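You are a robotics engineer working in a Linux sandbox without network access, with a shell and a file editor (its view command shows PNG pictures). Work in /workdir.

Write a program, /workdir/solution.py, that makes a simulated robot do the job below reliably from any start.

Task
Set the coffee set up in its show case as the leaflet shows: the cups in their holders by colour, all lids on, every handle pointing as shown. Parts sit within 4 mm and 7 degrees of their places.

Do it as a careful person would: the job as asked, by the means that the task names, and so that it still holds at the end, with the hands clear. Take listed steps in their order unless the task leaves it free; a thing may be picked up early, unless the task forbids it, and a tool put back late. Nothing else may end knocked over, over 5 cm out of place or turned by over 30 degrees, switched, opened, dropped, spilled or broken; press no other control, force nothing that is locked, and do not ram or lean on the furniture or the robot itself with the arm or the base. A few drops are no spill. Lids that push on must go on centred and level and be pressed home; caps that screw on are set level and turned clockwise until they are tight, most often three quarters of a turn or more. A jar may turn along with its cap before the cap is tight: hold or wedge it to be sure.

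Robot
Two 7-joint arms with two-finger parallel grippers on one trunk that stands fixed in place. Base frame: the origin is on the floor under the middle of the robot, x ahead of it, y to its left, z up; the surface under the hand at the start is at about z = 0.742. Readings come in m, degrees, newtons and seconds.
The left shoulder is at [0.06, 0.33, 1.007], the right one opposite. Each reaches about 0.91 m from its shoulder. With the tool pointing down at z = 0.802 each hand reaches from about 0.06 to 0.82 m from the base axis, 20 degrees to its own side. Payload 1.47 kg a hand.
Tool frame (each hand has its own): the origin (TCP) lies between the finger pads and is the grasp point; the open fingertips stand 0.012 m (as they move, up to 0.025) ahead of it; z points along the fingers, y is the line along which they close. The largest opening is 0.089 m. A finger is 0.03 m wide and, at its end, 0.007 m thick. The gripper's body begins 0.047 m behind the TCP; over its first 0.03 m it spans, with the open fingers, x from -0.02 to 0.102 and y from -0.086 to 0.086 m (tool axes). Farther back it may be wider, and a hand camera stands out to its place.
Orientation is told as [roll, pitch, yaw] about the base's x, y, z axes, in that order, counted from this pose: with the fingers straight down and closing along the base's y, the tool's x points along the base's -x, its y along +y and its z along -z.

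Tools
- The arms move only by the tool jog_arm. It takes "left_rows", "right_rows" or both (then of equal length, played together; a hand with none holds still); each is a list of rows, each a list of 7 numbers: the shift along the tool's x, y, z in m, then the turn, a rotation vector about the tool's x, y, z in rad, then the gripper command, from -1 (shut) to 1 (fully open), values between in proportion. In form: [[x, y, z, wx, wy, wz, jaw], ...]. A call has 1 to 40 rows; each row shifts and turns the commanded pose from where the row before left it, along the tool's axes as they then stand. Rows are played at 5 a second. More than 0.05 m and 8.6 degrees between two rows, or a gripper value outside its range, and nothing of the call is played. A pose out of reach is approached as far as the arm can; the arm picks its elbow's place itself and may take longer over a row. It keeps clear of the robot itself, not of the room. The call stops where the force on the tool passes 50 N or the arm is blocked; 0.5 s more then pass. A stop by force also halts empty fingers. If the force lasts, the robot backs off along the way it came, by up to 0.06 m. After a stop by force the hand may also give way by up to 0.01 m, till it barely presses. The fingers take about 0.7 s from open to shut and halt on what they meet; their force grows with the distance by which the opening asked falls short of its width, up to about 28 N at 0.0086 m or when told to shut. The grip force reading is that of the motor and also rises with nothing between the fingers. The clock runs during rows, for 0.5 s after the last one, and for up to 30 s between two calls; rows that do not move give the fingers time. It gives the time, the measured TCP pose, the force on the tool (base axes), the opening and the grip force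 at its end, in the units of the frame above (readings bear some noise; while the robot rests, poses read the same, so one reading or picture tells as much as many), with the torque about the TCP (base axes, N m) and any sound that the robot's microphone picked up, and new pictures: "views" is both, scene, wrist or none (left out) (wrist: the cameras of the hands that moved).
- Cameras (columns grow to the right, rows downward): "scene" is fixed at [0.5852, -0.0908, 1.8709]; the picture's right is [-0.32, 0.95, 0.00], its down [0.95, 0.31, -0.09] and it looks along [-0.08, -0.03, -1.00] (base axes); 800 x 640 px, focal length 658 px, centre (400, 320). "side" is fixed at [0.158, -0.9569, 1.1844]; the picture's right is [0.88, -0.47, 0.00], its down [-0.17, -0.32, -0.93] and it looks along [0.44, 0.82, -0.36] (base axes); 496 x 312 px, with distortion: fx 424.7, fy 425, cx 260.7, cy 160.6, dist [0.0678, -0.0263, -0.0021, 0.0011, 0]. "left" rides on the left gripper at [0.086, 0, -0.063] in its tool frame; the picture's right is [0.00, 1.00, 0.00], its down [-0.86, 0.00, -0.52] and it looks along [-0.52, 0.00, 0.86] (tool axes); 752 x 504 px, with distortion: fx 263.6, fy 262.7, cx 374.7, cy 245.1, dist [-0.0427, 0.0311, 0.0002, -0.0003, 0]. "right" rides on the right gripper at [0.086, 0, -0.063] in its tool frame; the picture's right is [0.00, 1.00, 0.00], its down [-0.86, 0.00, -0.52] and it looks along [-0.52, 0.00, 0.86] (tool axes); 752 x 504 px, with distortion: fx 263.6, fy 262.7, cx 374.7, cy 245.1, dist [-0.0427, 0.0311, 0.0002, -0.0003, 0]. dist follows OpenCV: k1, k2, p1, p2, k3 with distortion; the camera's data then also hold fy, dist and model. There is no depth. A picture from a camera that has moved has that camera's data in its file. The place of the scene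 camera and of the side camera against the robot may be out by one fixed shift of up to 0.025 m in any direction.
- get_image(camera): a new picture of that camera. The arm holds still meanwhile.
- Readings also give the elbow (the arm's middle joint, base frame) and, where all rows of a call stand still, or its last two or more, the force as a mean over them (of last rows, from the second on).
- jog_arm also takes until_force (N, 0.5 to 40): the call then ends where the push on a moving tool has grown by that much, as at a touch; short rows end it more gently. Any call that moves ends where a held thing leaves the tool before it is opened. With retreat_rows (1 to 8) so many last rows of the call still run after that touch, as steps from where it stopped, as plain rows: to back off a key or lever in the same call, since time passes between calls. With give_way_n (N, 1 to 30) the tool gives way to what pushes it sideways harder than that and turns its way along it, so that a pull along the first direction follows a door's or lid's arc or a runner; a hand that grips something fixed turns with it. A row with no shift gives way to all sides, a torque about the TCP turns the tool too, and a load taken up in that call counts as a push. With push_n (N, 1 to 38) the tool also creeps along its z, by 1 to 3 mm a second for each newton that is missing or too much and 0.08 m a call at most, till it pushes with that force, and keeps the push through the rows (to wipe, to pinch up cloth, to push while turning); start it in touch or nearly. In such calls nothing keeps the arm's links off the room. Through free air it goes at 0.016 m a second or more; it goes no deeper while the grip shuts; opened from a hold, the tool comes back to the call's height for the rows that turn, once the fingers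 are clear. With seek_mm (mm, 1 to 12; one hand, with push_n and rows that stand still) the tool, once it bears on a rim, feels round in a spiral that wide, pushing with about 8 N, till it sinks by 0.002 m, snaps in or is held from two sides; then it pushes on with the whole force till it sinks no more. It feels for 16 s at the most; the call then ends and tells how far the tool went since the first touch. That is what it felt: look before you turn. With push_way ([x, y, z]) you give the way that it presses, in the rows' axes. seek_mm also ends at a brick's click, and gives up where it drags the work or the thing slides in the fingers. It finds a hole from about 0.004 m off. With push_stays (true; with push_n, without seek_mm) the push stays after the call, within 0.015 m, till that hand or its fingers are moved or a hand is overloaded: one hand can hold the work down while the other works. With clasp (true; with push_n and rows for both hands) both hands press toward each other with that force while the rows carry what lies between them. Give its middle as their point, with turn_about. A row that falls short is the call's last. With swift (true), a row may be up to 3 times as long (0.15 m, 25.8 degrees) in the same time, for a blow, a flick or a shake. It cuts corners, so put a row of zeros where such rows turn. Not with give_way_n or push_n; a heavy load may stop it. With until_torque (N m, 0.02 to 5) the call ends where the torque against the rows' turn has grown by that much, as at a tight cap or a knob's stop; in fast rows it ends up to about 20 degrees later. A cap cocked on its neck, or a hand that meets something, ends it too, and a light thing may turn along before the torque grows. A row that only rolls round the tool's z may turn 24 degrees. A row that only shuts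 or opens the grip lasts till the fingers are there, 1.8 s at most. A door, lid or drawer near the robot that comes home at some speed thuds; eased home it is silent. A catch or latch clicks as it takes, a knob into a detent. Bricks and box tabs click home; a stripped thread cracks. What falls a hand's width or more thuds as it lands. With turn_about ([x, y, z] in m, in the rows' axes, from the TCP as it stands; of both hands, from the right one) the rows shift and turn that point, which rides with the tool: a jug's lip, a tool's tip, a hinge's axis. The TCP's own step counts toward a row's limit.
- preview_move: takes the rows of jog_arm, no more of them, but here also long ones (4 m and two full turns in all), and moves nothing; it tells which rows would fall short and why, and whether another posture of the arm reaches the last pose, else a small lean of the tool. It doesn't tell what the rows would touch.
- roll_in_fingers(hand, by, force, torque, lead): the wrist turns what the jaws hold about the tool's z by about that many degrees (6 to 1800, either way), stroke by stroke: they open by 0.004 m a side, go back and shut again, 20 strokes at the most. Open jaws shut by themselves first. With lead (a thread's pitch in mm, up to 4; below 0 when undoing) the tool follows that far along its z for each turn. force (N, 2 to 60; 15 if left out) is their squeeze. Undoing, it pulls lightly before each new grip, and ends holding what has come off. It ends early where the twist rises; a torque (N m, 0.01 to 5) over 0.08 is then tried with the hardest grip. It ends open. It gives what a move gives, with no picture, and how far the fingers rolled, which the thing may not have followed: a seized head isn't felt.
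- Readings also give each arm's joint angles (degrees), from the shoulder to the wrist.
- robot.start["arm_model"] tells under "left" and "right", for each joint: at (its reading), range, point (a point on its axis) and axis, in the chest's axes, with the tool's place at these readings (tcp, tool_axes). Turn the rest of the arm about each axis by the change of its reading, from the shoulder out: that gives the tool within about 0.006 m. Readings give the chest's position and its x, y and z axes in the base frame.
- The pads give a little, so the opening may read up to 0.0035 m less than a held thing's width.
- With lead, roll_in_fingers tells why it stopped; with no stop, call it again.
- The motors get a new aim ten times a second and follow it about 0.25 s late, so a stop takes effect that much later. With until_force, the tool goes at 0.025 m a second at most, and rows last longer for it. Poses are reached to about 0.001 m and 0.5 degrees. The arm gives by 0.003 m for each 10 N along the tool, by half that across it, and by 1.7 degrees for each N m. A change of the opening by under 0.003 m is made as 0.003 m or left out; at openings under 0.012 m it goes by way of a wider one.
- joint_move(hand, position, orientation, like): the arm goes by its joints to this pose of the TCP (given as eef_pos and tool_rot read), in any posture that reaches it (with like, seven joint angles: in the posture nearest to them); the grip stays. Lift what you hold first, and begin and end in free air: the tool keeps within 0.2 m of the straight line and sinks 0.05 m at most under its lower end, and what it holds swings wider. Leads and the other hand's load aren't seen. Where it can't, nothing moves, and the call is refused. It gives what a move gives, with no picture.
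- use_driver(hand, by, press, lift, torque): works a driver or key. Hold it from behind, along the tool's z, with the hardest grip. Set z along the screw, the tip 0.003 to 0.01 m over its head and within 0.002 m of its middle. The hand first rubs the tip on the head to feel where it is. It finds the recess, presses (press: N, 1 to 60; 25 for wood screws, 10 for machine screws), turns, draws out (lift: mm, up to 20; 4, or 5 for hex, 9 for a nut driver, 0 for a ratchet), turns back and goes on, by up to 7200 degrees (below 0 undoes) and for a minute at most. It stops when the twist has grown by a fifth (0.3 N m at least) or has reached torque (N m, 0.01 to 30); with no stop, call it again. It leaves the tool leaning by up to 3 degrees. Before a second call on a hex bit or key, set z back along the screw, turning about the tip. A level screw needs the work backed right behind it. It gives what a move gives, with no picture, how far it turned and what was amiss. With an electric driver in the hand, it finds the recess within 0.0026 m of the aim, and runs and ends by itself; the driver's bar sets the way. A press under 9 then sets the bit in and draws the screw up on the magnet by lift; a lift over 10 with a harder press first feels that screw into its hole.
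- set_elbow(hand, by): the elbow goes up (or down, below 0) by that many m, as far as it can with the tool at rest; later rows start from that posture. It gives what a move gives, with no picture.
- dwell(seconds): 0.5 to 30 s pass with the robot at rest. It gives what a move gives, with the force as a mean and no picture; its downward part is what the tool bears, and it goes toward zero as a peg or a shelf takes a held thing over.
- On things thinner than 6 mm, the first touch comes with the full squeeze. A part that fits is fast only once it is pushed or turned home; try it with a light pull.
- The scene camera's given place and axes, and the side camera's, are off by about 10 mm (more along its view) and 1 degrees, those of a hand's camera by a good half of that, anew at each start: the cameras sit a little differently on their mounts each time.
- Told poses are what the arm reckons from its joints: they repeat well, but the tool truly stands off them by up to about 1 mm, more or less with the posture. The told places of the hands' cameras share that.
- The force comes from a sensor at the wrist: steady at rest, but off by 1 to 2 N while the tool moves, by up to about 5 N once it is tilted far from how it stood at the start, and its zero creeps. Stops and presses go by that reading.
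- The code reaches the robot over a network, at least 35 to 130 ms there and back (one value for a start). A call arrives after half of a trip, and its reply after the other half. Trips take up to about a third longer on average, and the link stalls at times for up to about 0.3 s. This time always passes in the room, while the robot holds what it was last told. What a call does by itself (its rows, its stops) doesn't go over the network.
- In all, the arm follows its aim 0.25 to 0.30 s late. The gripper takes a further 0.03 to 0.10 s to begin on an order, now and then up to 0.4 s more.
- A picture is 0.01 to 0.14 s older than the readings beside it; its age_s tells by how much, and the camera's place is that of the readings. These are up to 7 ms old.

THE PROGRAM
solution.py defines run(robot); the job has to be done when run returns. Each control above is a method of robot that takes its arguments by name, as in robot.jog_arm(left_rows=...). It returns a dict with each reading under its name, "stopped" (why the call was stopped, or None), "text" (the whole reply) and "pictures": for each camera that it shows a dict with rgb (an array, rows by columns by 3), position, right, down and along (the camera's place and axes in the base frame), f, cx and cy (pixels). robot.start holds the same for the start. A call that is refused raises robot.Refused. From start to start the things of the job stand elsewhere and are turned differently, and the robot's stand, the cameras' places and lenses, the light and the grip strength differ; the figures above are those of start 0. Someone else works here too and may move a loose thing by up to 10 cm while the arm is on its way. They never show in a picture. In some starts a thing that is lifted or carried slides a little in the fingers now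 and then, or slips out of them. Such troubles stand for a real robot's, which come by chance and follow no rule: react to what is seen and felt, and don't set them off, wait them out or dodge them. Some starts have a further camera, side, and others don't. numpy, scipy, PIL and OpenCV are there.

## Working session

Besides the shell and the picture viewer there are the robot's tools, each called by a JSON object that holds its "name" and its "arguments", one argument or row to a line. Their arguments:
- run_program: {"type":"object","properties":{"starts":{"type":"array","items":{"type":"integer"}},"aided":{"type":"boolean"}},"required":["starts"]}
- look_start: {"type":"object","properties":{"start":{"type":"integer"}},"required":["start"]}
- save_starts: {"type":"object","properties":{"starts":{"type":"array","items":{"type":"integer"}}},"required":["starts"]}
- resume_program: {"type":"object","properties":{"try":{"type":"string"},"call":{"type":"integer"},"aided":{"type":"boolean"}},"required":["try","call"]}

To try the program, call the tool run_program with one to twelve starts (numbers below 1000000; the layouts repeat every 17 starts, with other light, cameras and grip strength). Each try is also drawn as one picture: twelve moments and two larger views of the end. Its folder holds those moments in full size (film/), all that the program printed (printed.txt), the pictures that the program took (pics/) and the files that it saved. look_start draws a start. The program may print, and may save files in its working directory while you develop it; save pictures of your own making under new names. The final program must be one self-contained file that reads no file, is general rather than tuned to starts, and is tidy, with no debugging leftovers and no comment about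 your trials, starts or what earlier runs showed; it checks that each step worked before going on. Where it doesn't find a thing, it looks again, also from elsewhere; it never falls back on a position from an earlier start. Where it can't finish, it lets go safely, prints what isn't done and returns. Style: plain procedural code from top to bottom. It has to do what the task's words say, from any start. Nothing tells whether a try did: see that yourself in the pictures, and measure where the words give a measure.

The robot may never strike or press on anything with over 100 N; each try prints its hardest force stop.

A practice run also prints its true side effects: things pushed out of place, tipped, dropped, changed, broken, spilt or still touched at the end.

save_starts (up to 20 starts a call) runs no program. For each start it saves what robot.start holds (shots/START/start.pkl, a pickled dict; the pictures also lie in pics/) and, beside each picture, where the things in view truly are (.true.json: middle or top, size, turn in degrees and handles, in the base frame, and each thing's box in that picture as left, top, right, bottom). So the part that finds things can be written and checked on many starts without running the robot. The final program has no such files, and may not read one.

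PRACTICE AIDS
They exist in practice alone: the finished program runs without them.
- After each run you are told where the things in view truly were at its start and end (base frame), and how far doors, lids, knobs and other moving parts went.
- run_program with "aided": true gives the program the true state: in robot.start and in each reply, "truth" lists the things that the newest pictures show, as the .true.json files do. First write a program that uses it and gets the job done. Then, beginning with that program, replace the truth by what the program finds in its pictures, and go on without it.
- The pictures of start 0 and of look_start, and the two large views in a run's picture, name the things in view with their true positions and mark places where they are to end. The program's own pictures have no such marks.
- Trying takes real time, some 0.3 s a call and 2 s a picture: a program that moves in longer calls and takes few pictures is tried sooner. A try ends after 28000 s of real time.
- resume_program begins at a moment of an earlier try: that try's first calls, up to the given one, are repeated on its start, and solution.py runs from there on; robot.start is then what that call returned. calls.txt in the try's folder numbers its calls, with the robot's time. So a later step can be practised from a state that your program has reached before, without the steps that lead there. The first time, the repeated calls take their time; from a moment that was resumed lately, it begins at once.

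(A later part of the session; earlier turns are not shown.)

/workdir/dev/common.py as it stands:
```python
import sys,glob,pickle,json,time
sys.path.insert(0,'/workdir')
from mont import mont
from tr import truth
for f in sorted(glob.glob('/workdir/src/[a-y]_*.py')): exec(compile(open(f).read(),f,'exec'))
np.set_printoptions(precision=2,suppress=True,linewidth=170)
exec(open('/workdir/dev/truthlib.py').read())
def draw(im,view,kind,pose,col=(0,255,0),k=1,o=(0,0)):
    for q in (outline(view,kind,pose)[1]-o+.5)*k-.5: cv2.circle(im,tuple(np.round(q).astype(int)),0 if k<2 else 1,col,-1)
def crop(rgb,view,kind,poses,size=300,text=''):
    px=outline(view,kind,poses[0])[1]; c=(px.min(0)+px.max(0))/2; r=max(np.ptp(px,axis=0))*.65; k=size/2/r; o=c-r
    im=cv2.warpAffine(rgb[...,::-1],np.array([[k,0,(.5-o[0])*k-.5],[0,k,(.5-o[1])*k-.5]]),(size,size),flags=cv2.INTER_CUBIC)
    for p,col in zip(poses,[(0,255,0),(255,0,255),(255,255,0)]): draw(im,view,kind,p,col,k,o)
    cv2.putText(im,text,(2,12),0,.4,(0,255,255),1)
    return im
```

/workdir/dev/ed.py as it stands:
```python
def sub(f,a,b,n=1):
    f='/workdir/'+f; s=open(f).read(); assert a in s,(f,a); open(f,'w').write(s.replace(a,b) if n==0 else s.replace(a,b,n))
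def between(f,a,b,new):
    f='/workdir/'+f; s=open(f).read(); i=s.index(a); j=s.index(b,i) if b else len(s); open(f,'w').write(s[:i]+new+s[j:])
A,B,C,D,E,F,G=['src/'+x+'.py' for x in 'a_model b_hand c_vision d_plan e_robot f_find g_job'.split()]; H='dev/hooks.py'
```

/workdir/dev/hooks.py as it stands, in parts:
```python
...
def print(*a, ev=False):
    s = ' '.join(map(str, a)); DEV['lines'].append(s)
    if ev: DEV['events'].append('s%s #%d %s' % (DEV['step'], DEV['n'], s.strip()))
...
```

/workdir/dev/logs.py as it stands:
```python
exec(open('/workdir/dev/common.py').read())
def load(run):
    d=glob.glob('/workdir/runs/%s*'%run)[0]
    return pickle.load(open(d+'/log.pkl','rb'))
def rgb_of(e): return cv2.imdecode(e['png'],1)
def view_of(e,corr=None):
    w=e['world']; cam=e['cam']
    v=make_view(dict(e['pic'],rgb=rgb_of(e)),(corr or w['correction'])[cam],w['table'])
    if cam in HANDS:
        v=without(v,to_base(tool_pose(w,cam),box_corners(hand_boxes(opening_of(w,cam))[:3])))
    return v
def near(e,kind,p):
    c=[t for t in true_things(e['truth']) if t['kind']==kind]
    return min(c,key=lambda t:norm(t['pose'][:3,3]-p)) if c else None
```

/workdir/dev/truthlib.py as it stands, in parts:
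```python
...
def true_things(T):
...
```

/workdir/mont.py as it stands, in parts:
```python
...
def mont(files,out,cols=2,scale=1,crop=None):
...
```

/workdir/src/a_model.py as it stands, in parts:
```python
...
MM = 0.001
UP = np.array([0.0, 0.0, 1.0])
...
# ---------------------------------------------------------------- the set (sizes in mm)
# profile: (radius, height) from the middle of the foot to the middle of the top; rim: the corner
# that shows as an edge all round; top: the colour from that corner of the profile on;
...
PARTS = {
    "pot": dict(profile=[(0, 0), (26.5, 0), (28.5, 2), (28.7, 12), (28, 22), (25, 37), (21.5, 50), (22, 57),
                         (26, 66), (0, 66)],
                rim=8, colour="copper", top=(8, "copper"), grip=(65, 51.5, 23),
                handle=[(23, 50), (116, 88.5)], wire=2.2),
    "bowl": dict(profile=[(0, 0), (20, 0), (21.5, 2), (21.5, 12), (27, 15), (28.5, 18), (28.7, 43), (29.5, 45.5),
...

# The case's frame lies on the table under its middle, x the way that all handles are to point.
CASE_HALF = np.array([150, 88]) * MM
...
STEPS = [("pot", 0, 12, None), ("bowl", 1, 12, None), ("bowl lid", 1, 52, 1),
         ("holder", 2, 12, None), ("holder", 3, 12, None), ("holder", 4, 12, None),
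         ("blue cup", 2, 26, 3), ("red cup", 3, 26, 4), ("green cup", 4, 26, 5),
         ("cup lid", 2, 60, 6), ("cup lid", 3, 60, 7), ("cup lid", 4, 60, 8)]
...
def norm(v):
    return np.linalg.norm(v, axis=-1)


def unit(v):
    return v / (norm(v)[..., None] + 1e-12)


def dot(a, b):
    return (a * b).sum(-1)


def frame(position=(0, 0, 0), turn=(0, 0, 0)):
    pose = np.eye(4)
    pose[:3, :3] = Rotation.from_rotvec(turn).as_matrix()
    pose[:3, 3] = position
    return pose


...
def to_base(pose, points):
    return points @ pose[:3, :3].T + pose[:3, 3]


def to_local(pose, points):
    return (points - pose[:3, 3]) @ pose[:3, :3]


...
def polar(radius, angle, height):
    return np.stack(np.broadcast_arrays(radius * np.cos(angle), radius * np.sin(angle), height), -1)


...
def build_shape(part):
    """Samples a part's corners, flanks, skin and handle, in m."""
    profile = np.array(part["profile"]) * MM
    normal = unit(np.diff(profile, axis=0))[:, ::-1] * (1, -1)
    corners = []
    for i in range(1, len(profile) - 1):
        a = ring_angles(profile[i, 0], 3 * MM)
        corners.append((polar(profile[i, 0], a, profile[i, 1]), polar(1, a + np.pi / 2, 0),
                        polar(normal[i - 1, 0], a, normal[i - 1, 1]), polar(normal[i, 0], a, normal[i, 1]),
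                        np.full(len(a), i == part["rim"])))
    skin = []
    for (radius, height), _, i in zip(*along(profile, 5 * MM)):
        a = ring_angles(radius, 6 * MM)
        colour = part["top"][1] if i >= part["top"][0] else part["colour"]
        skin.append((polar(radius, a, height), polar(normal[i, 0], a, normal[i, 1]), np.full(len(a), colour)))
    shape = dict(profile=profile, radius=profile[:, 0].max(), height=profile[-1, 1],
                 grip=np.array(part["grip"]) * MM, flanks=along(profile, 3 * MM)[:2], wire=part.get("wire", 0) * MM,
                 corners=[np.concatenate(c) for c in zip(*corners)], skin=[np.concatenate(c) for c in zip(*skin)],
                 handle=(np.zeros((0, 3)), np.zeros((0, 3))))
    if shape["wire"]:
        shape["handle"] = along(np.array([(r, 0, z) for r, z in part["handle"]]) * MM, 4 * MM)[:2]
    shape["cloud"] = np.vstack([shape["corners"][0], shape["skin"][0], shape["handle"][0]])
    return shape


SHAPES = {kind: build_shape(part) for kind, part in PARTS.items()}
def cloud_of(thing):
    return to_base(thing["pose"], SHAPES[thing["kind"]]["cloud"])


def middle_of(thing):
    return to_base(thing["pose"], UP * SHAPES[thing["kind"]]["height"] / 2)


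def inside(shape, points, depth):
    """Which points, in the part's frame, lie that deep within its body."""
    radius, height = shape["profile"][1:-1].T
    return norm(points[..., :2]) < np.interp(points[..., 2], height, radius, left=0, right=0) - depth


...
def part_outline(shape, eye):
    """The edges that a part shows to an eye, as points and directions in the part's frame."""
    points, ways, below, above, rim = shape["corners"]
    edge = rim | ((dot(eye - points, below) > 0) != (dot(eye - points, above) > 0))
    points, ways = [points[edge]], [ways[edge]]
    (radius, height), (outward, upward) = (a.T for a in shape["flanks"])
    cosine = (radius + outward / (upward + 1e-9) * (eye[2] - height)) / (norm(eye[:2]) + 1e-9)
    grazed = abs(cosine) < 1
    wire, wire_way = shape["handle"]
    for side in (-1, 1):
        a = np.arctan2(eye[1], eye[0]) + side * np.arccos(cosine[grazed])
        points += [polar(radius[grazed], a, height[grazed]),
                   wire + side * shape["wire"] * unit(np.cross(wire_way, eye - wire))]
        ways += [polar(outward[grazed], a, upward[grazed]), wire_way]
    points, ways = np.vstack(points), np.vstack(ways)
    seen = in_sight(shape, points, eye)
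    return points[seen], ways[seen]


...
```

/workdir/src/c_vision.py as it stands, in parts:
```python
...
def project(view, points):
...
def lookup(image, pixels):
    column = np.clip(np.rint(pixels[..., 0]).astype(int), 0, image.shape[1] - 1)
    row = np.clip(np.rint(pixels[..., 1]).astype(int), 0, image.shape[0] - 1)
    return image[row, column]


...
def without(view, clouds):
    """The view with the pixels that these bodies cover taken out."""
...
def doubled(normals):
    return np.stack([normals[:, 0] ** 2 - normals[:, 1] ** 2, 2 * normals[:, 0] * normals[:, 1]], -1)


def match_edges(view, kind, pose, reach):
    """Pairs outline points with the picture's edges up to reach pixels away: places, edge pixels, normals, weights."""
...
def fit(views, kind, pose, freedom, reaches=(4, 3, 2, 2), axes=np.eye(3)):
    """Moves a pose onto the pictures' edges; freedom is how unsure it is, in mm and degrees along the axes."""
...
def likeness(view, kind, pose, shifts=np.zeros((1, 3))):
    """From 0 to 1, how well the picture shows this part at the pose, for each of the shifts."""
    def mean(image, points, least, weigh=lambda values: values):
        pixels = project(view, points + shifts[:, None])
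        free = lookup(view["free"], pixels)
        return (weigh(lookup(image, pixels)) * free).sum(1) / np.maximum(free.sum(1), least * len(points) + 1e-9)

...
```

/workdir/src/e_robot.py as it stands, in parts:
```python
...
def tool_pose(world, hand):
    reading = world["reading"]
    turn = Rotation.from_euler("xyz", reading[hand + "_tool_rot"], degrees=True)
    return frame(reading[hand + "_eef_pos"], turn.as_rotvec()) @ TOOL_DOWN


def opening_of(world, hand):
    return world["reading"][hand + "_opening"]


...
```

{"name": "run_program", "arguments": {
  "starts": [0,9,11,13],
  "aided": true
}}

```text
start 0: the program ran to its end; ended at 1053 s after 650 calls; force stops 0; side effects: none; picture: runs/008_start0/film.png
truly, at the start (base frame, m): copper cup holder middle [0.426, -0.118, 0.764], turned 124.0 degrees; blue china cup middle [0.756, -0.317, 0.762], turned -77.0 degrees; copper cup lid middle [0.515, -0.452, 0.762], turned 152.0 degrees; copper cup holder middle [0.64, 0.117, 0.764], turned -97.0 degrees; red china cup middle [0.489, -0.242, 0.762], turned -170.0 degrees; copper cup lid middle [0.612, -0.465, 0.762], turned -72.0 degrees; copper cup holder middle [0.787, 0.127, 0.764], turned -63.0 degrees; green china cup middle [0.616, -0.36, 0.762], turned 116.0 degrees; copper cup lid middle [0.747, -0.524, 0.762], turned 138.0 degrees; tinned sweet bowl middle [0.519, 0.16, 0.765], turned 39.0 degrees; tinned bowl lid middle [0.624, -0.573, 0.762], turned 17.0 degrees; long-handled coffee pot middle [0.661, 0.329, 0.787], turned 170.0 degrees; velvet-lined show case middle [0.667, -0.113, 0.754], turned -88.0 degrees
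truly, at the end (base frame, m): copper cup holder middle [0.629, -0.204, 0.776], turned -87.0 degrees; blue china cup middle [0.621, -0.017, 0.788], turned -58.0 degrees; copper cup lid middle [0.622, -0.017, 0.822], turned -160.0 degrees; copper cup holder middle [0.625, -0.115, 0.776], turned -88.0 degrees; red china cup middle [0.624, -0.105, 0.788], turned -154.0 degrees; copper cup lid middle [0.612, -0.465, 0.762], turned -72.0 degrees; copper cup holder middle [0.622, -0.026, 0.776], turned -88.0 degrees; green china cup middle [0.628, -0.193, 0.788], turned 133.0 degrees; copper cup lid middle [0.747, -0.524, 0.762], turned 138.0 degrees; tinned sweet bowl middle [0.705, -0.027, 0.777], turned 16.0 degrees; tinned bowl lid middle [0.706, -0.028, 0.814], turned 28.0 degrees; long-handled coffee pot middle [0.708, -0.17, 0.799], turned -91.0 degrees
s0 #60 survey moved [('pot', 352)]
s0 #76 refit #76 carry pot True s0.67 moved [ 0.6 -0.6 -3.5] [ 1.5  2.1 -0.2] err[-0.3 -2.7 -1.7] y0.6 tilt 2.6/3
s0 #82 seat True 3
s0 #91 home False [ 0.7 -0.9 -3.4] tilt 1.1 yaw 0.8
s0 #91 home False [ 0.7 -0.9 -3.4] tilt 1.1 yaw 0.8
s0 #104 refit #104 carry pot True s0.76 moved [-1.8  3.3  2.4] [-0.4  1.1  1.1] err[ 0.2 -1.4 -0.9] y2.1 tilt 1.3/1
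s1 #131 STOP glide in row 9 (right hand): the held thing left the tool; the com
s1 #136 survey moved [('bowl', 82)]
s2 #179 STOP glide in row 6 (right hand): the held thing left the tool; the com
s2 #184 survey moved [('bowl lid', 30)]
s3 #230 refit #230 carry holder True s0.72 moved [-0.5  1.2 -3.1] [ 0.7 -2.  -0.2] err[-0.1  1.5 -3.8] y-0.5 tilt 2.1/0
s4 #259 refit #259 carry holder True s0.61 moved [ 0.1  1.3 -2.3] [ 0.5 -0.5 -0.5] err[ 1.   1.3 -2.9] y-1.5 tilt 0.7/0
s4 #265 seat True 3
s5 #275 REFUSED joint_move it found no way there; nothing moved [0.17833311328739587, 0.5837661803702621, 1.037]
s5 #293 refit #293 carry holder True s0.67 moved [-3.9 -4.9 -4. ] [-0.7 -0.7  1.6] err[-2.  -2.2 -5. ] y-4.7 tilt 1.0/0
s5 #307 seat False 7
s5 #316 seat True 3
s5 #325 home False [ 0.9  0.7 -3.4] tilt 2.2 yaw 4.0
s5 #325 home False [ 0.9  0.7 -3.4] tilt 2.2 yaw 4.0
s5 #344 seat True 3
s5 #353 home False [-0.4  1.2 -3.4] tilt 4.2 yaw 1.1
s5 #353 home False [-0.4  1.2 -3.4] tilt 4.2 yaw 1.1
Not in place: red cup, green cup, cup lid, cup lid END 1.3/0/y-3 1.1/0 2.4/0 1.2/0/y0 0.3/0/y0 1.0/0/y1 2.5/0 0.9/0 1.4/0 2.5/0 87.5/0 177.5/0 real 787

start 9: the program ran to its end; ended at 1547 s after 964 calls; force stops 0; side effects: none; picture: runs/008_start9/film.png
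truly, at the start (base frame, m): copper cup holder middle [0.525, -0.017, 0.758], turned 29.0 degrees; blue china cup middle [0.78, -0.422, 0.756], turned 159.0 degrees; copper cup lid middle [0.437, -0.457, 0.756], turned 143.0 degrees; copper cup holder middle [0.67, 0.019, 0.758], turned -67.0 degrees; red china cup middle [0.553, -0.419, 0.756], turned -65.0 degrees; copper cup lid middle [0.685, -0.56, 0.756], turned -128.0 degrees; copper cup holder middle [0.771, 0.109, 0.758], turned -8.0 degrees; green china cup middle [0.675, -0.451, 0.756], turned 9.0 degrees; copper cup lid middle [0.885, -0.596, 0.756], turned -83.0 degrees; tinned sweet bowl middle [0.562, 0.125, 0.759], turned -3.0 degrees; tinned bowl lid middle [0.581, -0.638, 0.756], turned 166.0 degrees; long-handled coffee pot middle [0.401, 0.045, 0.781], turned 111.0 degrees; velvet-lined show case middle [0.682, -0.222, 0.748], turned -85.0 degrees
truly, at the end (base frame, m): copper cup holder middle [0.646, -0.316, 0.77], turned -93.0 degrees; blue china cup middle [0.63, -0.125, 0.782], turned -169.0 degrees; copper cup lid middle [0.437, -0.457, 0.756], turned 143.0 degrees; copper cup holder middle [0.573, -0.25, 0.758], turned -65.0 degrees; red china cup middle [0.46, -0.134, 0.756], turned 17.0 degrees; copper cup lid middle [0.685, -0.56, 0.756], turned -128.0 degrees; copper cup holder middle [0.632, -0.135, 0.77], turned -84.0 degrees; green china cup middle [0.645, -0.306, 0.782], turned 29.0 degrees; copper cup lid middle [0.885, -0.596, 0.756], turned -83.0 degrees; tinned sweet bowl middle [0.715, -0.132, 0.771], turned -29.0 degrees; tinned bowl lid middle [0.715, -0.132, 0.808], turned -139.0 degrees; long-handled coffee pot middle [0.727, -0.277, 0.793], turned -84.0 degrees
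s2 #125 home False [ 0.  -0.2 -1.3] tilt 5.7 yaw 0.0
s2 #125 home False [ 0.  -0.2 -1.3] tilt 5.7 yaw 0.0
s2 #138 refit #138 carry bowl lid True s0.75 moved [-0.6 -0.  -1.8] [1.9 5.8 0. ] err[-1.2  0.3 -3.6] y0.0 tilt 6.2/5
s3 #167 refit #167 carry holder True s0.77 moved [-0.7  1.8 -4.2] [-0.2 -0.4 -0.5] err[-0.5  2.4 -3.9] y-0.5 tilt 0.6/0
s3 #173 seat True 3
s4 #200 refit #200 carry holder True s0.63 moved [-1.   2.6 -4.5] [ 0.1 -0.2 -0.6] err[ 0.1  2.4 -4.4] y-1.6 tilt 0.3/0
s4 #206 seat True 3
s4 #215 home False [ 0.1 -0.5 -3.4] tilt 2.9 yaw -0.7
s4 #215 home False [ 0.1 -0.5 -3.4] tilt 2.9 yaw -0.7
s4 #242 seat False 7
s4 #245 refit #245 carry holder True s0.77 moved [-0.  -0.6 -0.6] [-4.3  3.8  2.3] err[ 1.2 -1.2 -4.4] y2.1 tilt 5.7/5
s4 #251 seat True 3
s4 #260 home False [ 1.1  1.  -2. ] tilt 2.6 yaw -5.1
s4 #260 home False [ 1.1  1.  -2. ] tilt 2.6 yaw -5.1
s4 #273 refit #273 carry holder True s0.71 moved [-2.4 -1.7 -2.2] [-1.7 -0.6  0.6] err[-1.9  0.2 -4.9] y-2.7 tilt 1.8/2
s4 #287 seat False 7
s4 #290 refit #290 carry holder True s0.68 moved [-1.4 -1.8 -2.5] [-13.2 -14.8  -3.4] err[-3.1 -1.9 -6.8] y-3.8 tilt 19.9/1
s4 #301 home False [-3.2 -3.3  0.2] tilt 5.3 yaw -2.1
s4 #301 home False [-3.2 -3.3  0.2] tilt 5.3 yaw -2.1
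s4 #311 refit #311 take holder False s0.57 moved [0. 0. 0.] [0. 0. 0.] err[ 0.6  1.3 -1.8] y-7.5 tilt 5.3/28
s4 #313 take False 0.0644
s4 #316 survey extra [] missed [('holder', 28, array([ 636.2, -217.9,  750. ]))]
Not in place: blue cup, red cup, green cup, cup lid, cup lid, cup lid END 0.8/0/y1 1.9/0 1.9/0 1.4/0/y1 75.9/0/y20 0.7/0/y-8 1.8/0 198.7/0 2.2/0 388.5/0 320.5/0 264.3/0 real 1140

start 11: the program ran to its end; ended at 1503 s after 877 calls; force stops 0; side effects: none; picture: runs/008_start11/film.png
truly, at the start (base frame, m): copper cup holder middle [0.471, -0.12, 0.759], turned -2.0 degrees; blue china cup middle [0.763, -0.307, 0.757], turned -148.0 degrees; copper cup lid middle [0.384, -0.428, 0.757], turned -133.0 degrees; copper cup holder middle [0.577, -0.026, 0.759], turned -87.0 degrees; red china cup middle [0.514, -0.447, 0.757], turned 104.0 degrees; copper cup lid middle [0.549, -0.551, 0.757], turned 86.0 degrees; copper cup holder middle [0.747, 0.02, 0.759], turned 79.0 degrees; green china cup middle [0.704, -0.483, 0.757], turned -119.0 degrees; copper cup lid middle [0.676, -0.606, 0.757], turned -140.0 degrees; tinned sweet bowl middle [0.4, 0.011, 0.76], turned 13.0 degrees; tinned bowl lid middle [0.526, -0.686, 0.757], turned -91.0 degrees; long-handled coffee pot middle [0.781, 0.155, 0.782], turned 20.0 degrees; velvet-lined show case middle [0.63, -0.253, 0.749], turned -94.0 degrees
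truly, at the end (base frame, m): copper cup holder middle [0.581, -0.34, 0.771], turned -95.0 degrees; blue china cup middle [0.596, -0.151, 0.783], turned -155.0 degrees; copper cup lid middle [0.582, -0.328, 0.817], turned -123.0 degrees; copper cup holder middle [0.588, -0.25, 0.771], turned -97.0 degrees; red china cup middle [0.589, -0.24, 0.783], turned 129.0 degrees; copper cup lid middle [0.549, -0.551, 0.757], turned 86.0 degrees; copper cup holder middle [0.595, -0.16, 0.771], turned -94.0 degrees; green china cup middle [0.582, -0.329, 0.783], turned -110.0 degrees; copper cup lid middle [0.676, -0.606, 0.757], turned -140.0 degrees; tinned sweet bowl middle [0.677, -0.171, 0.772], turned -21.0 degrees; tinned bowl lid middle [0.678, -0.172, 0.809], turned -36.0 degrees; long-handled coffee pot middle [0.666, -0.315, 0.794], turned -95.0 degrees
s0 #70 refit #70 carry pot True s0.84 moved [-1.4  6.  -5.5] [-3.6 11.9 -0.8] err[-0.6  7.6 -5.4] y-1.2 tilt 12.3/0
s0 #84 seat False 7
s0 #87 refit #87 carry pot True s0.86 moved [ 1.3 -0.6 -0.2] [ 2.1 -3.4  0.3] err[  1.7   1.2 -16. ] y-0.7 tilt 4.2/12
s0 #101 seat False 7
s0 #135 refit #135 take pot False s0.87 moved [0. 0. 0.] [0. 0. 0.] err[-16.4 -80.8  -0.6] y2.4 tilt 0.0/0
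s0 #135 take False 0.0883
s0 #138 survey moved [('pot', 80)]
s0 #154 refit #154 carry pot True s0.82 moved [-2.1  1.2 -2.5] [-0.6 -0.5  0.2] err[-3.3  1.3 -3. ] y0.1 tilt 0.6/0
s0 #161 survey moved [('pot', 243)]
s2 #247 home False [-0.  -0.2 -0.4] tilt 5.0 yaw 0.0
s2 #247 home False [-0.  -0.2 -0.4] tilt 5.0 yaw 0.0
s2 #260 refit #260 carry bowl lid True s0.70 moved [-1.   1.3  3.1] [-5.   2.   0.1] err[-1.   0.9  1.3] y0.0 tilt 5.3/3
s3 #272 REFUSED joint_move it found no way there; nothing moved [0.08440360796934428, -0.6089345154656888, 1.037]
s3 #273 survey extra [('red cup', 0.47, array([ 857.5, -338.1]))] missed [('blue cup', 0, array([ 763., -307.,  737.])), ('cup lid', 0, array([ 384., -428.,  737.])), ('r
s3 #273 survey weak [('red cup', 0.47)] 5 of 9
s3 #273 survey moved [('red cup', 359)]
s3 #289 refit #289 carry holder True s0.64 moved [-1.2 -2.  -2.2] [0.7 4.9 0.5] err[-0.8 -0.6 -2.6] y-0.3 tilt 5.0/0
s4 #302 survey moved [('blue cup', 9000), ('green cup', 9000), ('red cup', 359), ('cup lid', 204), ('cup lid', 136)]
s4 #318 refit #318 carry holder True s0.66 moved [ 1.9 -2.8 -5.1] [ 1.3 -0.7  2.2] err[ 0.6 -1.8 -6. ] y4.2 tilt 1.4/0
s4 #324 seat True 3
s4 #333 home False [ 0.   1.4 -2.1] tilt 2.1 yaw -7.9
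s4 #333 home False [ 0.   1.4 -2.1] tilt 2.1 yaw -7.9
Not in place: blue cup, red cup, cup lid, cup lid END 1.3/0/y-1 1.2/0 2.4/0 0.9/0/y0 0.6/0/y-3 0.7/0/y-1 1.2/0 0.3/0 1.0/0 178.2/0 88.2/0 2.0/0 real 1162

start 13: the program ran to its end; ended at 1538 s after 905 calls; force stops 0; side effects: none; picture: runs/008_start13/film.png
truly, at the start (base frame, m): copper cup holder middle [0.49, 0.024, 0.755], turned -12.0 degrees; blue china cup middle [0.706, -0.424, 0.753], turned 166.0 degrees; copper cup lid middle [0.387, -0.372, 0.753], turned -34.0 degrees; copper cup holder middle [0.642, 0.03, 0.755], turned 54.0 degrees; red china cup middle [0.496, -0.278, 0.753], turned 102.0 degrees; copper cup lid middle [0.54, -0.449, 0.753], turned -103.0 degrees; copper cup holder middle [0.821, 0.042, 0.755], turned 135.0 degrees; green china cup middle [0.634, -0.453, 0.753], turned 78.0 degrees; copper cup lid middle [0.744, -0.52, 0.753], turned -71.0 degrees; tinned sweet bowl middle [0.682, 0.149, 0.756], turned -96.0 degrees; tinned bowl lid middle [0.653, -0.65, 0.753], turned -49.0 degrees; long-handled coffee pot middle [0.744, 0.248, 0.778], turned 0.0 degrees; velvet-lined show case middle [0.68, -0.186, 0.745], turned -94.0 degrees
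truly, at the end (base frame, m): copper cup holder middle [0.631, -0.273, 0.767], turned -92.0 degrees; blue china cup middle [0.706, -0.424, 0.753], turned 166.0 degrees; copper cup lid middle [0.387, -0.372, 0.753], turned -34.0 degrees; copper cup holder middle [0.636, -0.185, 0.767], turned -93.0 degrees; red china cup middle [0.635, -0.174, 0.779], turned 116.0 degrees; copper cup lid middle [0.54, -0.449, 0.753], turned -103.0 degrees; copper cup holder middle [0.52, -0.084, 0.755], turned -5.0 degrees; green china cup middle [0.631, -0.263, 0.779], turned 100.0 degrees; copper cup lid middle [0.744, -0.52, 0.753], turned -71.0 degrees; tinned sweet bowl middle [0.724, -0.104, 0.768], turned -114.0 degrees; tinned bowl lid middle [0.724, -0.104, 0.805], turned -8.0 degrees; long-handled coffee pot middle [0.716, -0.247, 0.79], turned -93.0 degrees
s0 #44 refit #44 take pot False s0.84 moved [0. 0. 0.] [0. 0. 0.] err[-45.2  38.5   0.7] y0.9 tilt 0.0/0
s0 #44 take False 0.0889
s0 #47 survey moved [('pot', 58)]
s0 #70 survey moved [('pot', 214)]
s0 #86 refit #86 carry pot True s0.73 moved [-0.5 -0.  -3. ] [-0.7  0.5  3. ] err[-1.   0.6 -1.4] y-0.5 tilt 0.7/1
s1 #115 refit #115 carry bowl True s0.86 moved [ 0.2 -1.  -2.5] [-1.7  1.4 -0.1] err[-1.   1.6 -2.3] y0.0 tilt 2.3/0
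s1 #121 seat True 3
s3 #177 refit #177 carry holder True s0.90 moved [ 0.2 -0.6 -4.7] [-0.6  0.8  1.2] err[ 0.3  0.5 -4.4] y-0.3 tilt 0.9/0
s3 #184 survey moved [('holder', 113)]
s3 #200 refit #200 carry holder True s0.76 moved [-1.5  1.7 -4.3] [ 0.4 -0.2 -2.4] err[-1.   2.8 -4.1] y-3.7 tilt 0.5/0
s3 #206 seat True 3
s3 #215 home False [-1.4 -0.2 -4.7] tilt 1.9 yaw -1.9
s3 #215 home False [-1.4 -0.2 -4.7] tilt 1.9 yaw -1.9
s3 #242 seat False 7
s3 #259 seat False 7
s3 #269 survey extra [] missed [('holder', 0, array([644.7, -82.7, 745. ]))]
s3 #269 survey weak [] 8 of 9
s3 #278 hunt holder [652.8 -84.4 763.2] ('s0.76', 'err[-1.6  1.3 -2.9] y-2.6 tilt 5.8/0')
s3 #278 home False [-0.   0.4 -3.1] tilt 5.8 yaw -1.9
s3 #291 refit #291 carry holder True s0.74 moved [ 0.6  0.1 -1.1] [ 4.6 -4.7  0.4] err[ 0.6 -1.4 -5.6] y3.2 tilt 6.6/6
s3 #297 seat True 3
s3 #306 home False [ 1.2 -2.5 -6. ] tilt 12.0 yaw -2.9
Not in place: holder, blue cup, red cup, green cup, cup lid, cup lid, cup lid END 0.6/0/y1 0.8/0 0.8/0 91.7/0/y1 2.1/0/y1 0.3/0/y2 347.2/0 2.9/0 0.6/0 384.9/0 298.8/0 215.9/0 real 1266
```

```bash
cd /workdir && cat > dev/s3.py <<'EOF'
exec(open('/workdir/dev/logs.py').read())
kind=sys.argv[1]; ims=[]
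for run in sys.argv[2:]:
    L=load(run); k=0
    for e in L:
        if e['by']=='take' and STEPS[e['step']][0].endswith(kind) and opening_of(e['world'],e['cam'])<.07:
            kk=STEPS[e['step']][0]; t=near(e,kk,tool_pose(e['world'],e['cam'])[:3,3])
            if t['tilt'] or t['pose'][2,3]>e['world']['table']+.004 or k>=int(3/len(sys.argv[2:])+.99): continue
            v=view_of(e); k+=1
            p=fit([v],kk,t['pose'],(1,1,0,0,0,0))
            a=crop(rgb_of(e),v,kk,[p],520); 
            _d=draw; draw=lambda *a:0; b=crop(rgb_of(e),v,kk,[p],520); draw=_d
            ims.append(np.vstack([a,b]))
cv2.imwrite('v/a.png',np.hstack(ims[:3]))
EOF
python3 dev/s3.py holder 008_start0 008_start9 008_start13
```

```text
(no output)
```

View /workdir/v/a.png

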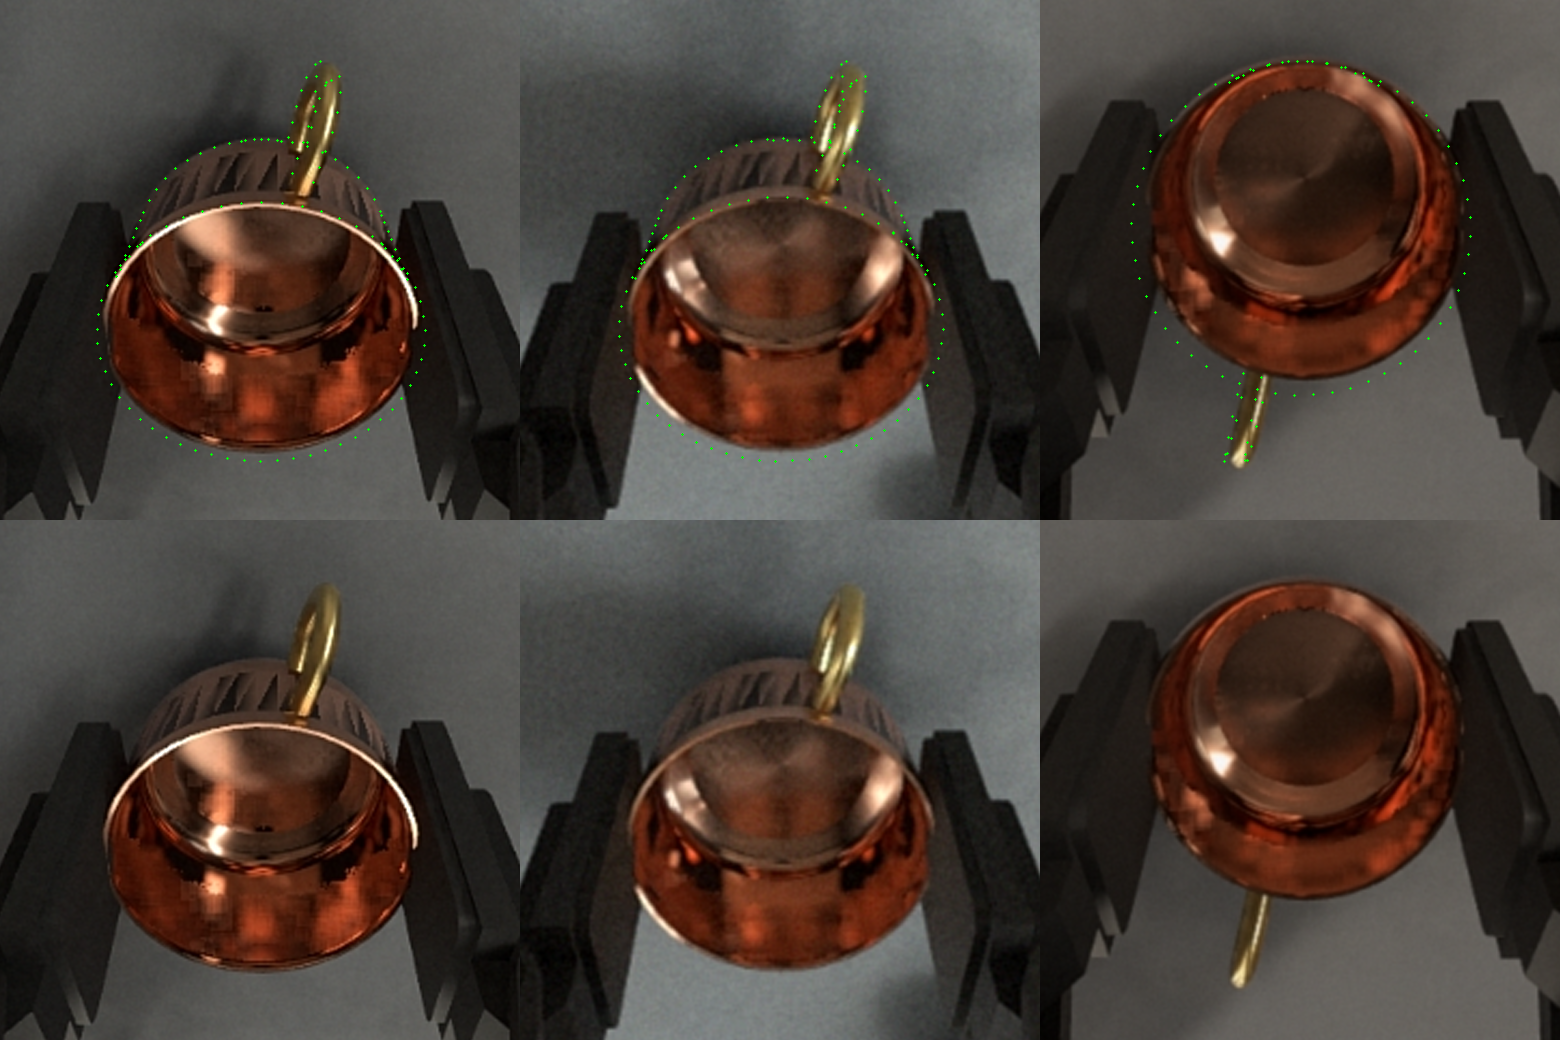

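```bash
cd /workdir && cat > dev/mk.py <<'EOF'
# cut out every upright, unobstructed part seen by a hand camera
exec(open('/workdir/dev/logs.py').read())
import os
S={}
for run in sys.argv[1:]:
    L=load(run); corr=L[-1]['world']['correction']
    for e in L:
        if e['cam']=='scene' or not e['truth']: continue
        TT=[t for t in true_things(e['truth']) if t['kind'] in SHAPES]; v=None; w=e['world']; tab=L[-1]['world']['table']
        for t in TT:
            if t['tilt'] or abs(t['pose'][2,3]-tab)>.003: continue
            d=norm(np.array(e['pic']['position'])-middle_of(t))
            if d>.30: continue
            v=v or view_of(e,corr)
            px=project(v,cloud_of(t)); lo=np.floor(px.min(0)-14).astype(int); hi=np.ceil(px.max(0)+14).astype(int)
            c=project(v,middle_of(t))
            if (c<50).any() or c[0]>700 or c[1]>450 or lookup(v['free'],px).mean()<.6: continue
            lo=np.maximum(lo,0)
            u=without(v,[cloud_of(o) for o in TT if o is not t and norm(middle_of(o)-v['pose'][:3,3])<d])
            cut=lambda a:a[lo[1]:hi[1],lo[0]:hi[0]].copy()
            u=dict(u,centre=u['centre']-lo,tone=None,grain=cut(u['grain']),edges=cut(u['edges']),free=cut(u['free']),colours={k:cut(c).astype(np.float16) for k,c in u['colours'].items()},rgb=cut(rgb_of(e)))
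            S.setdefault(t['kind'].split()[-1] if 'lid' not in t['kind'] else t['kind'],[]).append(dict(view=u,kind=t['kind'],pose=t['pose'],d=d,run=run,n=e['n']))
print({k:(len(v),sum(s['d']<.2 for s in v)) for k,v in S.items()})
pickle.dump(S,open('dev/cuts.pkl','wb'))
EOF
python3 dev/mk.py 005 008_start0 008_start9 008_start11 008_start13
cat > dev/rz.py <<'EOF'
exec(open('/workdir/dev/logs.py').read())
S=pickle.load(open('dev/cuts.pkl','rb')); ims=[]
for name in ['holder','bowl','cup','cup lid','bowl lid','pot']:
    H=52 if name!='pot' else 72; k=4
    r,z=np.meshgrid(np.arange(0,34*k)/k*MM,np.arange(H*k,-2*k,-1)/k*MM); acc=0;cnt=0
    for s in sorted(S[name],key=lambda s:s['d'])[:60]:
        v=s['view']; p=fit([v],s['kind'],s['pose'],(.1,.1,0,0,0,0))
        for a in np.arange(0,6.28,.13):
            P=to_base(p,polar(r,a,z)); px=project(v,P); n=unit(project(v,P+1e-4*p[:3,:3]@polar(1,a+np.pi/2,0))-px)[...,::-1]*(1,-1)
            g=cv2.remap(v['grain'],np.float32(px),None,cv2.INTER_LINEAR); f=lookup(v['free'],px)
            dd=doubled(n.reshape(-1,2)).reshape(g.shape); m=norm(g); c=np.maximum(dot(g,dd)/(m+1e-9),0)
            acc=acc+f*c**8*m**.5/s['d']; cnt=cnt+f/s['d']
    im=acc/cnt; im=np.uint8(np.clip(im/np.percentile(im,99.8),0,1)**1.5*255); Z=3.3 if name!='pot' else 2.4
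    im=cv2.cvtColor(cv2.resize(im,None,fx=Z,fy=Z),8)
    q=lambda r,z:(int((r*k+.5)*Z),int(((H-z)*k+.5)*Z))
    for rr in range(0,35,5):
        for zz in range(0,H,5): cv2.circle(im,q(rr,zz),1,(255,128,0),-1)
    for rr,zz in PARTS[s['kind']]['profile']: cv2.circle(im,q(rr,zz),2,(0,0,255),-1)
    ims.append(im)
mont(ims,'v/a.png',3)
EOF
time python3 dev/rz.py
```

```text
{'holder': (243, np.int64(65)), 'pot': (52, np.int64(19)), 'bowl': (27, np.int64(11)), 'cup lid': (80, np.int64(19)), 'bowl lid': (20, np.int64(13)), 'cup': (135, np.int64(34))}
real	1m6.968s
user	1m6.937s
sys	0m0.163s
```

View /workdir/v/a.png

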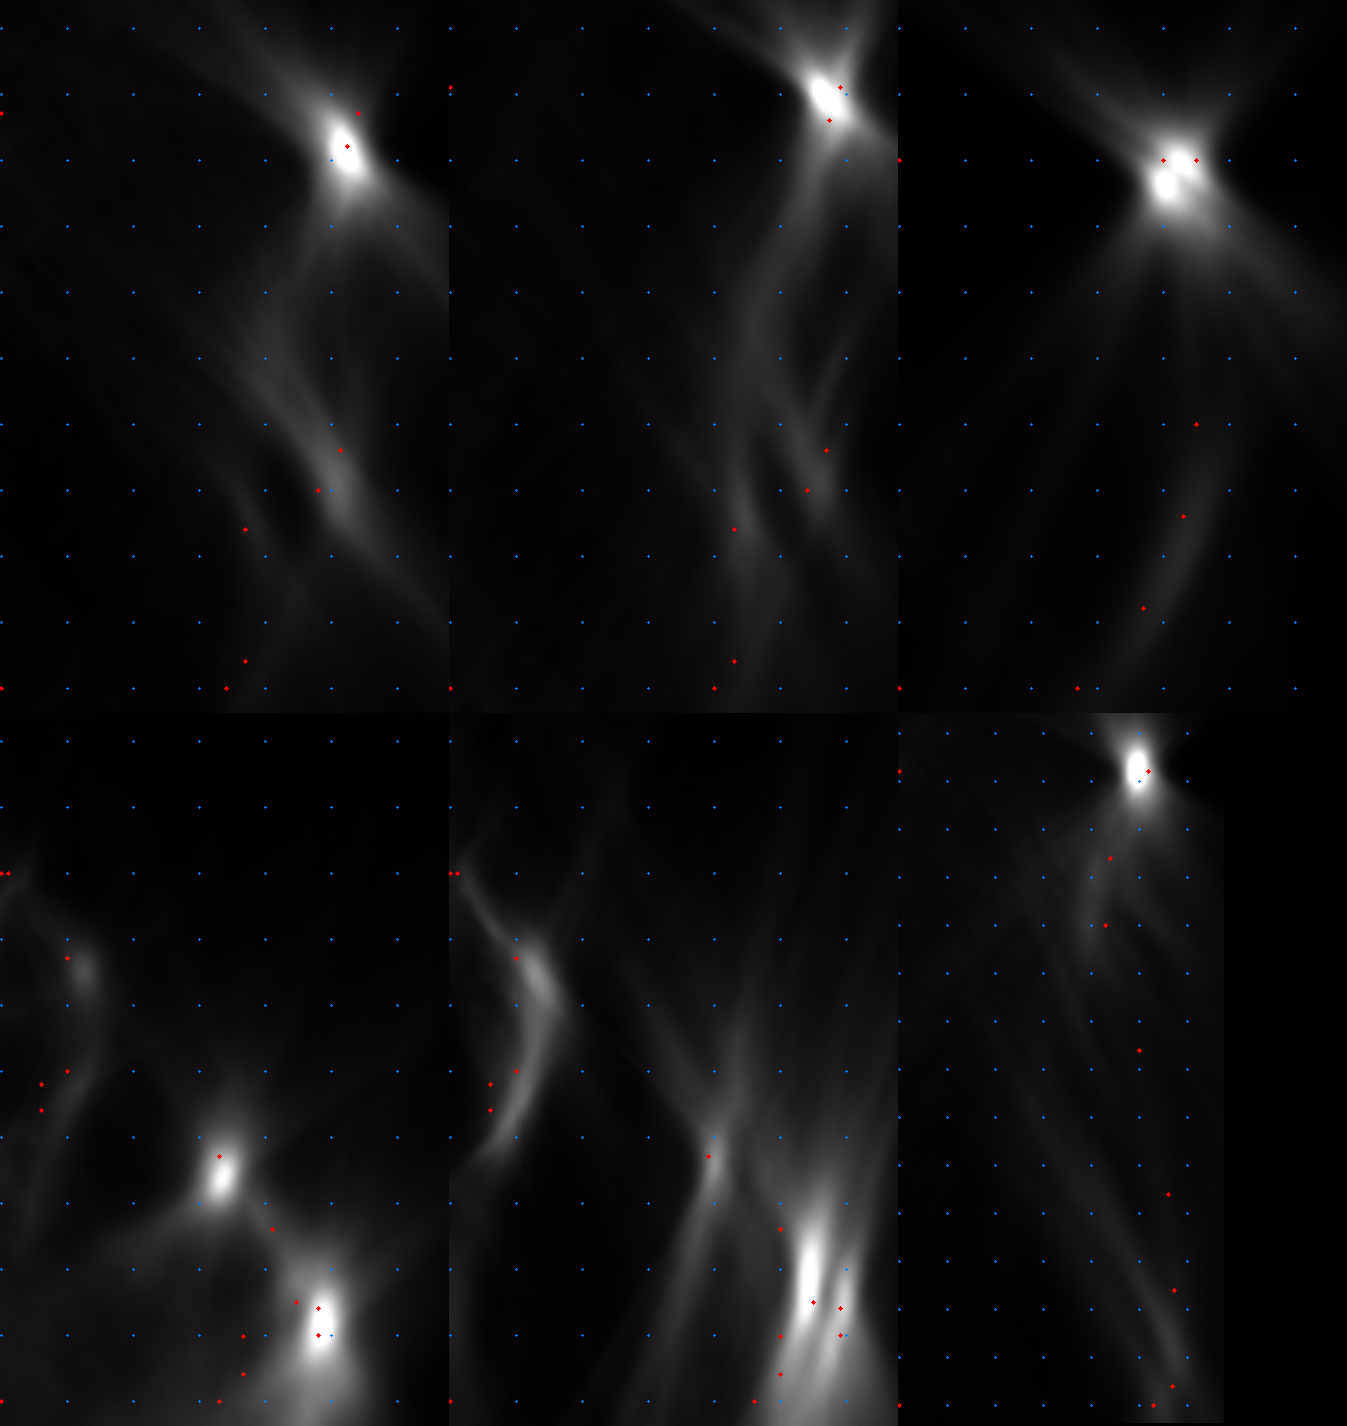

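```bash
cd /workdir && python3 - <<'EOF'
exec(open('dev/ed.py').read())
between(A,'# profile: (radius','# The case\'s frame','''# profile: (radius, height) from the middle of the foot to the middle of the top; lines: the corners
# that show as an edge even from the front; top: the colour from that corner of the profile on;
# grip: the height and width at which the part is held, and how far the fingertips reach past there;
# flats: the headings at which the pads lie flat on it.
CUP = dict(profile=[(0, 0), (15, 0), (20, 7), (22, 13), (22.3, 20), (22, 39.7), (20.3, 40), (20, 38), (0, 38)],
           lines=(5, 7), top=(7, "grey"), grip=(37, 44.5, 6.5))
KNOB = [(3, 22), (3, 23.5), (6, 25), (6.2, 32.5), (0.7, 40), (0, 40)]
PARTS = {
    "pot": dict(profile=[(0, 0), (26.5, 0), (28.5, 3), (28.5, 12), (27, 22), (23.5, 37), (19.8, 50), (20.7, 57),
                         (25, 66), (0, 66)],
                lines=(8,), colour="copper", top=(8, "copper"), grip=(65, 51.5, 23),
                handle=[(23, 50), (116, 88.5)], wire=2.2),
    "bowl": dict(profile=[(0, 0), (20, 0), (21.5, 2), (21.5, 12), (27.5, 15), (28.3, 18), (28.3, 43), (28.8, 45),
                          (0, 45)],
                 lines=(7,), colour="grey", top=(7, "grey"), grip=(44, 58, 19)),
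    "bowl lid": dict(profile=[(0, 0), (23, 0), (25, 2), (25, 5.9), (29.5, 6), (29.5, 7.5), (27.2, 8), (24.5, 13),
                              (20, 17.5)] + KNOB,
                     lines=(5, 6, 8), colour="grey", top=(9, "brass"), grip=(30, 12.3, 6.5)),
    "holder": dict(profile=[(0, 0), (17, 0), (18.5, 2), (18.5, 12), (25, 15), (25.7, 18), (25.7, 39), (26.2, 40.8),
                            (0, 40.8)],
                   lines=(7,), colour="copper", top=(7, "copper"), grip=(40, 53, 17), flats=range(15, 360, 30),
                   handle=[(27, 23), (36, 22), (42.5, 26), (45.7, 33), (43, 39.5), (37, 40.5), (27, 37)], wire=1.8),
    "blue cup": dict(CUP, colour="blue"),
    "red cup": dict(CUP, colour="red"),
    "green cup": dict(CUP, colour="green"),
    "cup lid": dict(profile=[(0, 0), (16.5, 0), (18.3, 2), (18.3, 5.9), (24, 6), (24, 7.5), (22, 8), (20, 13),
                             (16.8, 17)] + KNOB,
                    lines=(8,), colour="copper", top=(9, "brass"), grip=(30, 12.3, 6.5)),
}

''')
sub(A,'''np.full(len(a), i == part["rim"])))''','''np.full(len(a), np.linalg.det(normal[i - 1:i + 1]) > 0), np.full(len(a), i in part["lines"])))''')
sub(A,'height=profile[-1, 1],','height=profile[:, 1].max(),')
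sub(A,'''    radius, height = shape["profile"][1:-1].T
    return norm(points[..., :2]) < np.interp(points[..., 2], height, radius, left=0, right=0) - depth''','''    radius, height = shape["profile"][1:].T
    limit = np.interp(points[..., 2], np.maximum.accumulate(height), radius, left=0) * (points[..., 2] < height[-1])
    return norm(points[..., :2]) < limit - depth''')
sub(A,'''    points, ways, below, above, rim = shape["corners"]
    edge = rim | ((dot(eye - points, below) > 0) != (dot(eye - points, above) > 0))''','''    points, ways, below, above, convex, line = shape["corners"]
    below, above = dot(eye - points, below) > 0, dot(eye - points, above) > 0
    edge = (convex & (below != above)) | (line & below & above)''')
EOF
cat > dev/ba.py <<'EOF'
exec(open('/workdir/dev/logs.py').read())
S=pickle.load(open('dev/cuts.pkl','rb'))
def bary(line,q):
    a,b=line[:-1],line[1:]; t=np.clip(dot(q[:,None]-a,b-a)/dot(b-a,b-a),0,1); d=norm(a+t[...,None]*(b-a)-q[:,None]); i=d.argmin(1); n=np.arange(len(q))
    W=np.zeros((len(q),len(line))); W[n,i]=1-t[n,i]; W[n,i+1]=t[n,i]; return W,d[n,i]
for name in sys.argv[1:]:
    smp=sorted(S[name],key=lambda s:s['d'])[:110]; kinds={s['kind'] for s in smp}; part=dict(PARTS[smp[0]['kind']])
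    P0=np.array(part['profile'],float); H0=np.array(part.get('handle',np.zeros((0,2))),float); x0=np.r_[P0.ravel(),H0.ravel(),part.get('wire',0)]; x=x0.copy(); n=P0.size
    for it,reach in enumerate((2,2,1.5,1.5,1.5)):
        Hs=np.eye(len(x))*30; g=-30*(x-x0); E=[];R=[]
        for s in smp:
            v=s['view']; k=s['kind']; p=fit([v],k,s['pose'],(1,1,0,0,0,1*bool(len(H0))),(3,2,2))
            pts,found,nor,w=match_edges(v,k,p,reach); px=project(v,pts); gap=dot(found-px,nor); w=w/(1+(gap/.8)**2)
            loc=to_local(p,pts); er=unit(loc*(1,1,0))@p[:3,:3].T; sl=lambda m:dot(project(v,pts+1e-4*m)-px,nor)*10
            W,d=bary(x[:n].reshape(-1,2),np.c_[norm(loc[:,:2]),loc[:,2]]*1e3); body=d<.01
            J=[(W[...,None]*np.c_[sl(er),sl(UP)][:,None]).reshape(len(W),-1)*body[:,None]]
            if len(H0):
                hl=x[n:-1].reshape(-1,2); W,_=bary(hl,loc[:,[0,2]]*1e3); c=W@hl*1e-3; out=unit(loc-np.c_[c[:,0],0*c[:,0],c[:,1]])@p[:3,:3].T
                J+=[(W[...,None]*np.c_[sl(p[:3,0]),sl(UP)][:,None]).reshape(len(W),-1)*~body[:,None],(sl(out)*~body)[:,None]]
            else: J+=[np.zeros((len(W),1))]
            J=np.hstack(J); K=np.stack([sl(m) for m in np.eye(3)],1); e=(p-s['pose'])[:3,3]*1e3; pr=np.diag([3,3,6.])
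            Ki=np.linalg.inv(K.T*w@K+pr); JK=J.T*w@K
            Hs+=J.T*w@J-JK@Ki@JK.T; g+=J.T@(w*gap)-JK@Ki@(K.T@(w*gap)-pr@e)
            u=unit((v['pose']-p)[:3,3]*(1,1,0)); E.append([e@u,e@np.cross(UP,u),likeness(v,k,p)[0]])
        x+=1.3*np.linalg.solve(Hs,g); x[n-1]=x[n-3]
        part['profile']=x[:n].reshape(-1,2).tolist()
        if len(H0): part.update(handle=x[n:-1].reshape(-1,2).tolist(),wire=x[-1])
        for k in kinds: SHAPES[k]=build_shape(dict(part,colour=PARTS[k]['colour']))
        if it in(0,4): print(name,it,np.mean(E,0),np.std(E,0))
    print([tuple(q) for q in x[:-1].reshape(-1,2).round(1).tolist()],x[-1].round(2))
EOF
python3 dev/ba.py holder bowl cup "cup lid" "bowl lid" pot
```

```text
holder 0 [0.29 0.43 0.71] [0.6  0.57 0.16]
holder 4 [0.19 0.42 0.72] [0.67 0.59 0.16]
[(-0.0, 0.0), (17.9, -0.7), (19.2, 1.7), (18.5, 12.0), (25.4, 15.6), (25.9, 18.0), (25.5, 39.1), (25.9, 40.6), (-0.0, 40.6), (27.0, 22.7), (36.0, 21.6), (42.4, 26.0), (45.5, 32.9), (42.6, 39.5), (37.1, 40.9), (27.1, 36.8)] 1.75
bowl 0 [0.07 0.59 0.68] [0.68 0.81 0.07]
bowl 4 [-0.    0.63  0.68] [0.68 0.66 0.07]
[(-0.0, 0.0), (19.9, 0.1), (21.9, 1.9), (21.5, 12.0), (27.5, 15.2), (28.2, 18.0), (28.1, 43.0), (28.4, 44.9), (0.0, 44.9)] 0.0
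cup 0 [0.1  0.79 0.86] [0.75 0.73 0.15]
cup 4 [0.14 0.72 0.86] [0.79 0.72 0.17]
[(-0.0, 0.0), (15.1, 0.0), (20.0, 6.9), (21.2, 13.1), (21.5, 20.0), (22.4, 39.3), (20.5, 39.1), (19.9, 38.5), (-0.0, 38.5)] 0.0
cup lid 0 [0.31 0.83 0.82] [0.95 0.74 0.06]
cup lid 4 [0.31 0.82 0.83] [0.96 0.73 0.06]
[(-0.0, 0.0), (16.4, 0.2), (18.8, 1.8), (18.3, 5.9), (23.9, 5.4), (24.0, 6.9), (22.2, 8.1), (20.2, 13.0), (16.8, 17.3), (3.1, 22.0), (3.1, 23.5), (5.7, 24.3), (6.0, 32.7), (0.7, 39.8), (-0.0, 39.8)] 0.0
bowl lid 0 [-0.18  0.29  0.78] [0.44 0.64 0.04]
bowl lid 4 [-0.23  0.32  0.77] [0.45 0.66 0.03]
[(0.0, 0.0), (23.0, 0.0), (25.0, 2.0), (25.0, 5.9), (29.4, 6.1), (29.7, 7.1), (27.2, 8.3), (24.9, 13.2), (20.1, 17.8), (3.0, 22.0), (3.0, 23.5), (5.8, 24.9), (6.0, 32.4), (0.5, 39.9), (-0.0, 39.9)] 0.0
pot 0 [-0.51  0.15  0.81] [0.69 0.65 0.08]
pot 4 [-0.22  0.15  0.81] [0.68 0.65 0.09]
[(0.0, -0.0), (27.0, -0.3), (27.9, 3.2), (28.2, 12.0), (27.3, 22.1), (23.4, 37.0), (19.8, 49.9), (20.3, 57.3), (24.7, 66.1), (-0.0, 66.1), (22.8, 50.5), (116.0, 88.6)] 2.21
```

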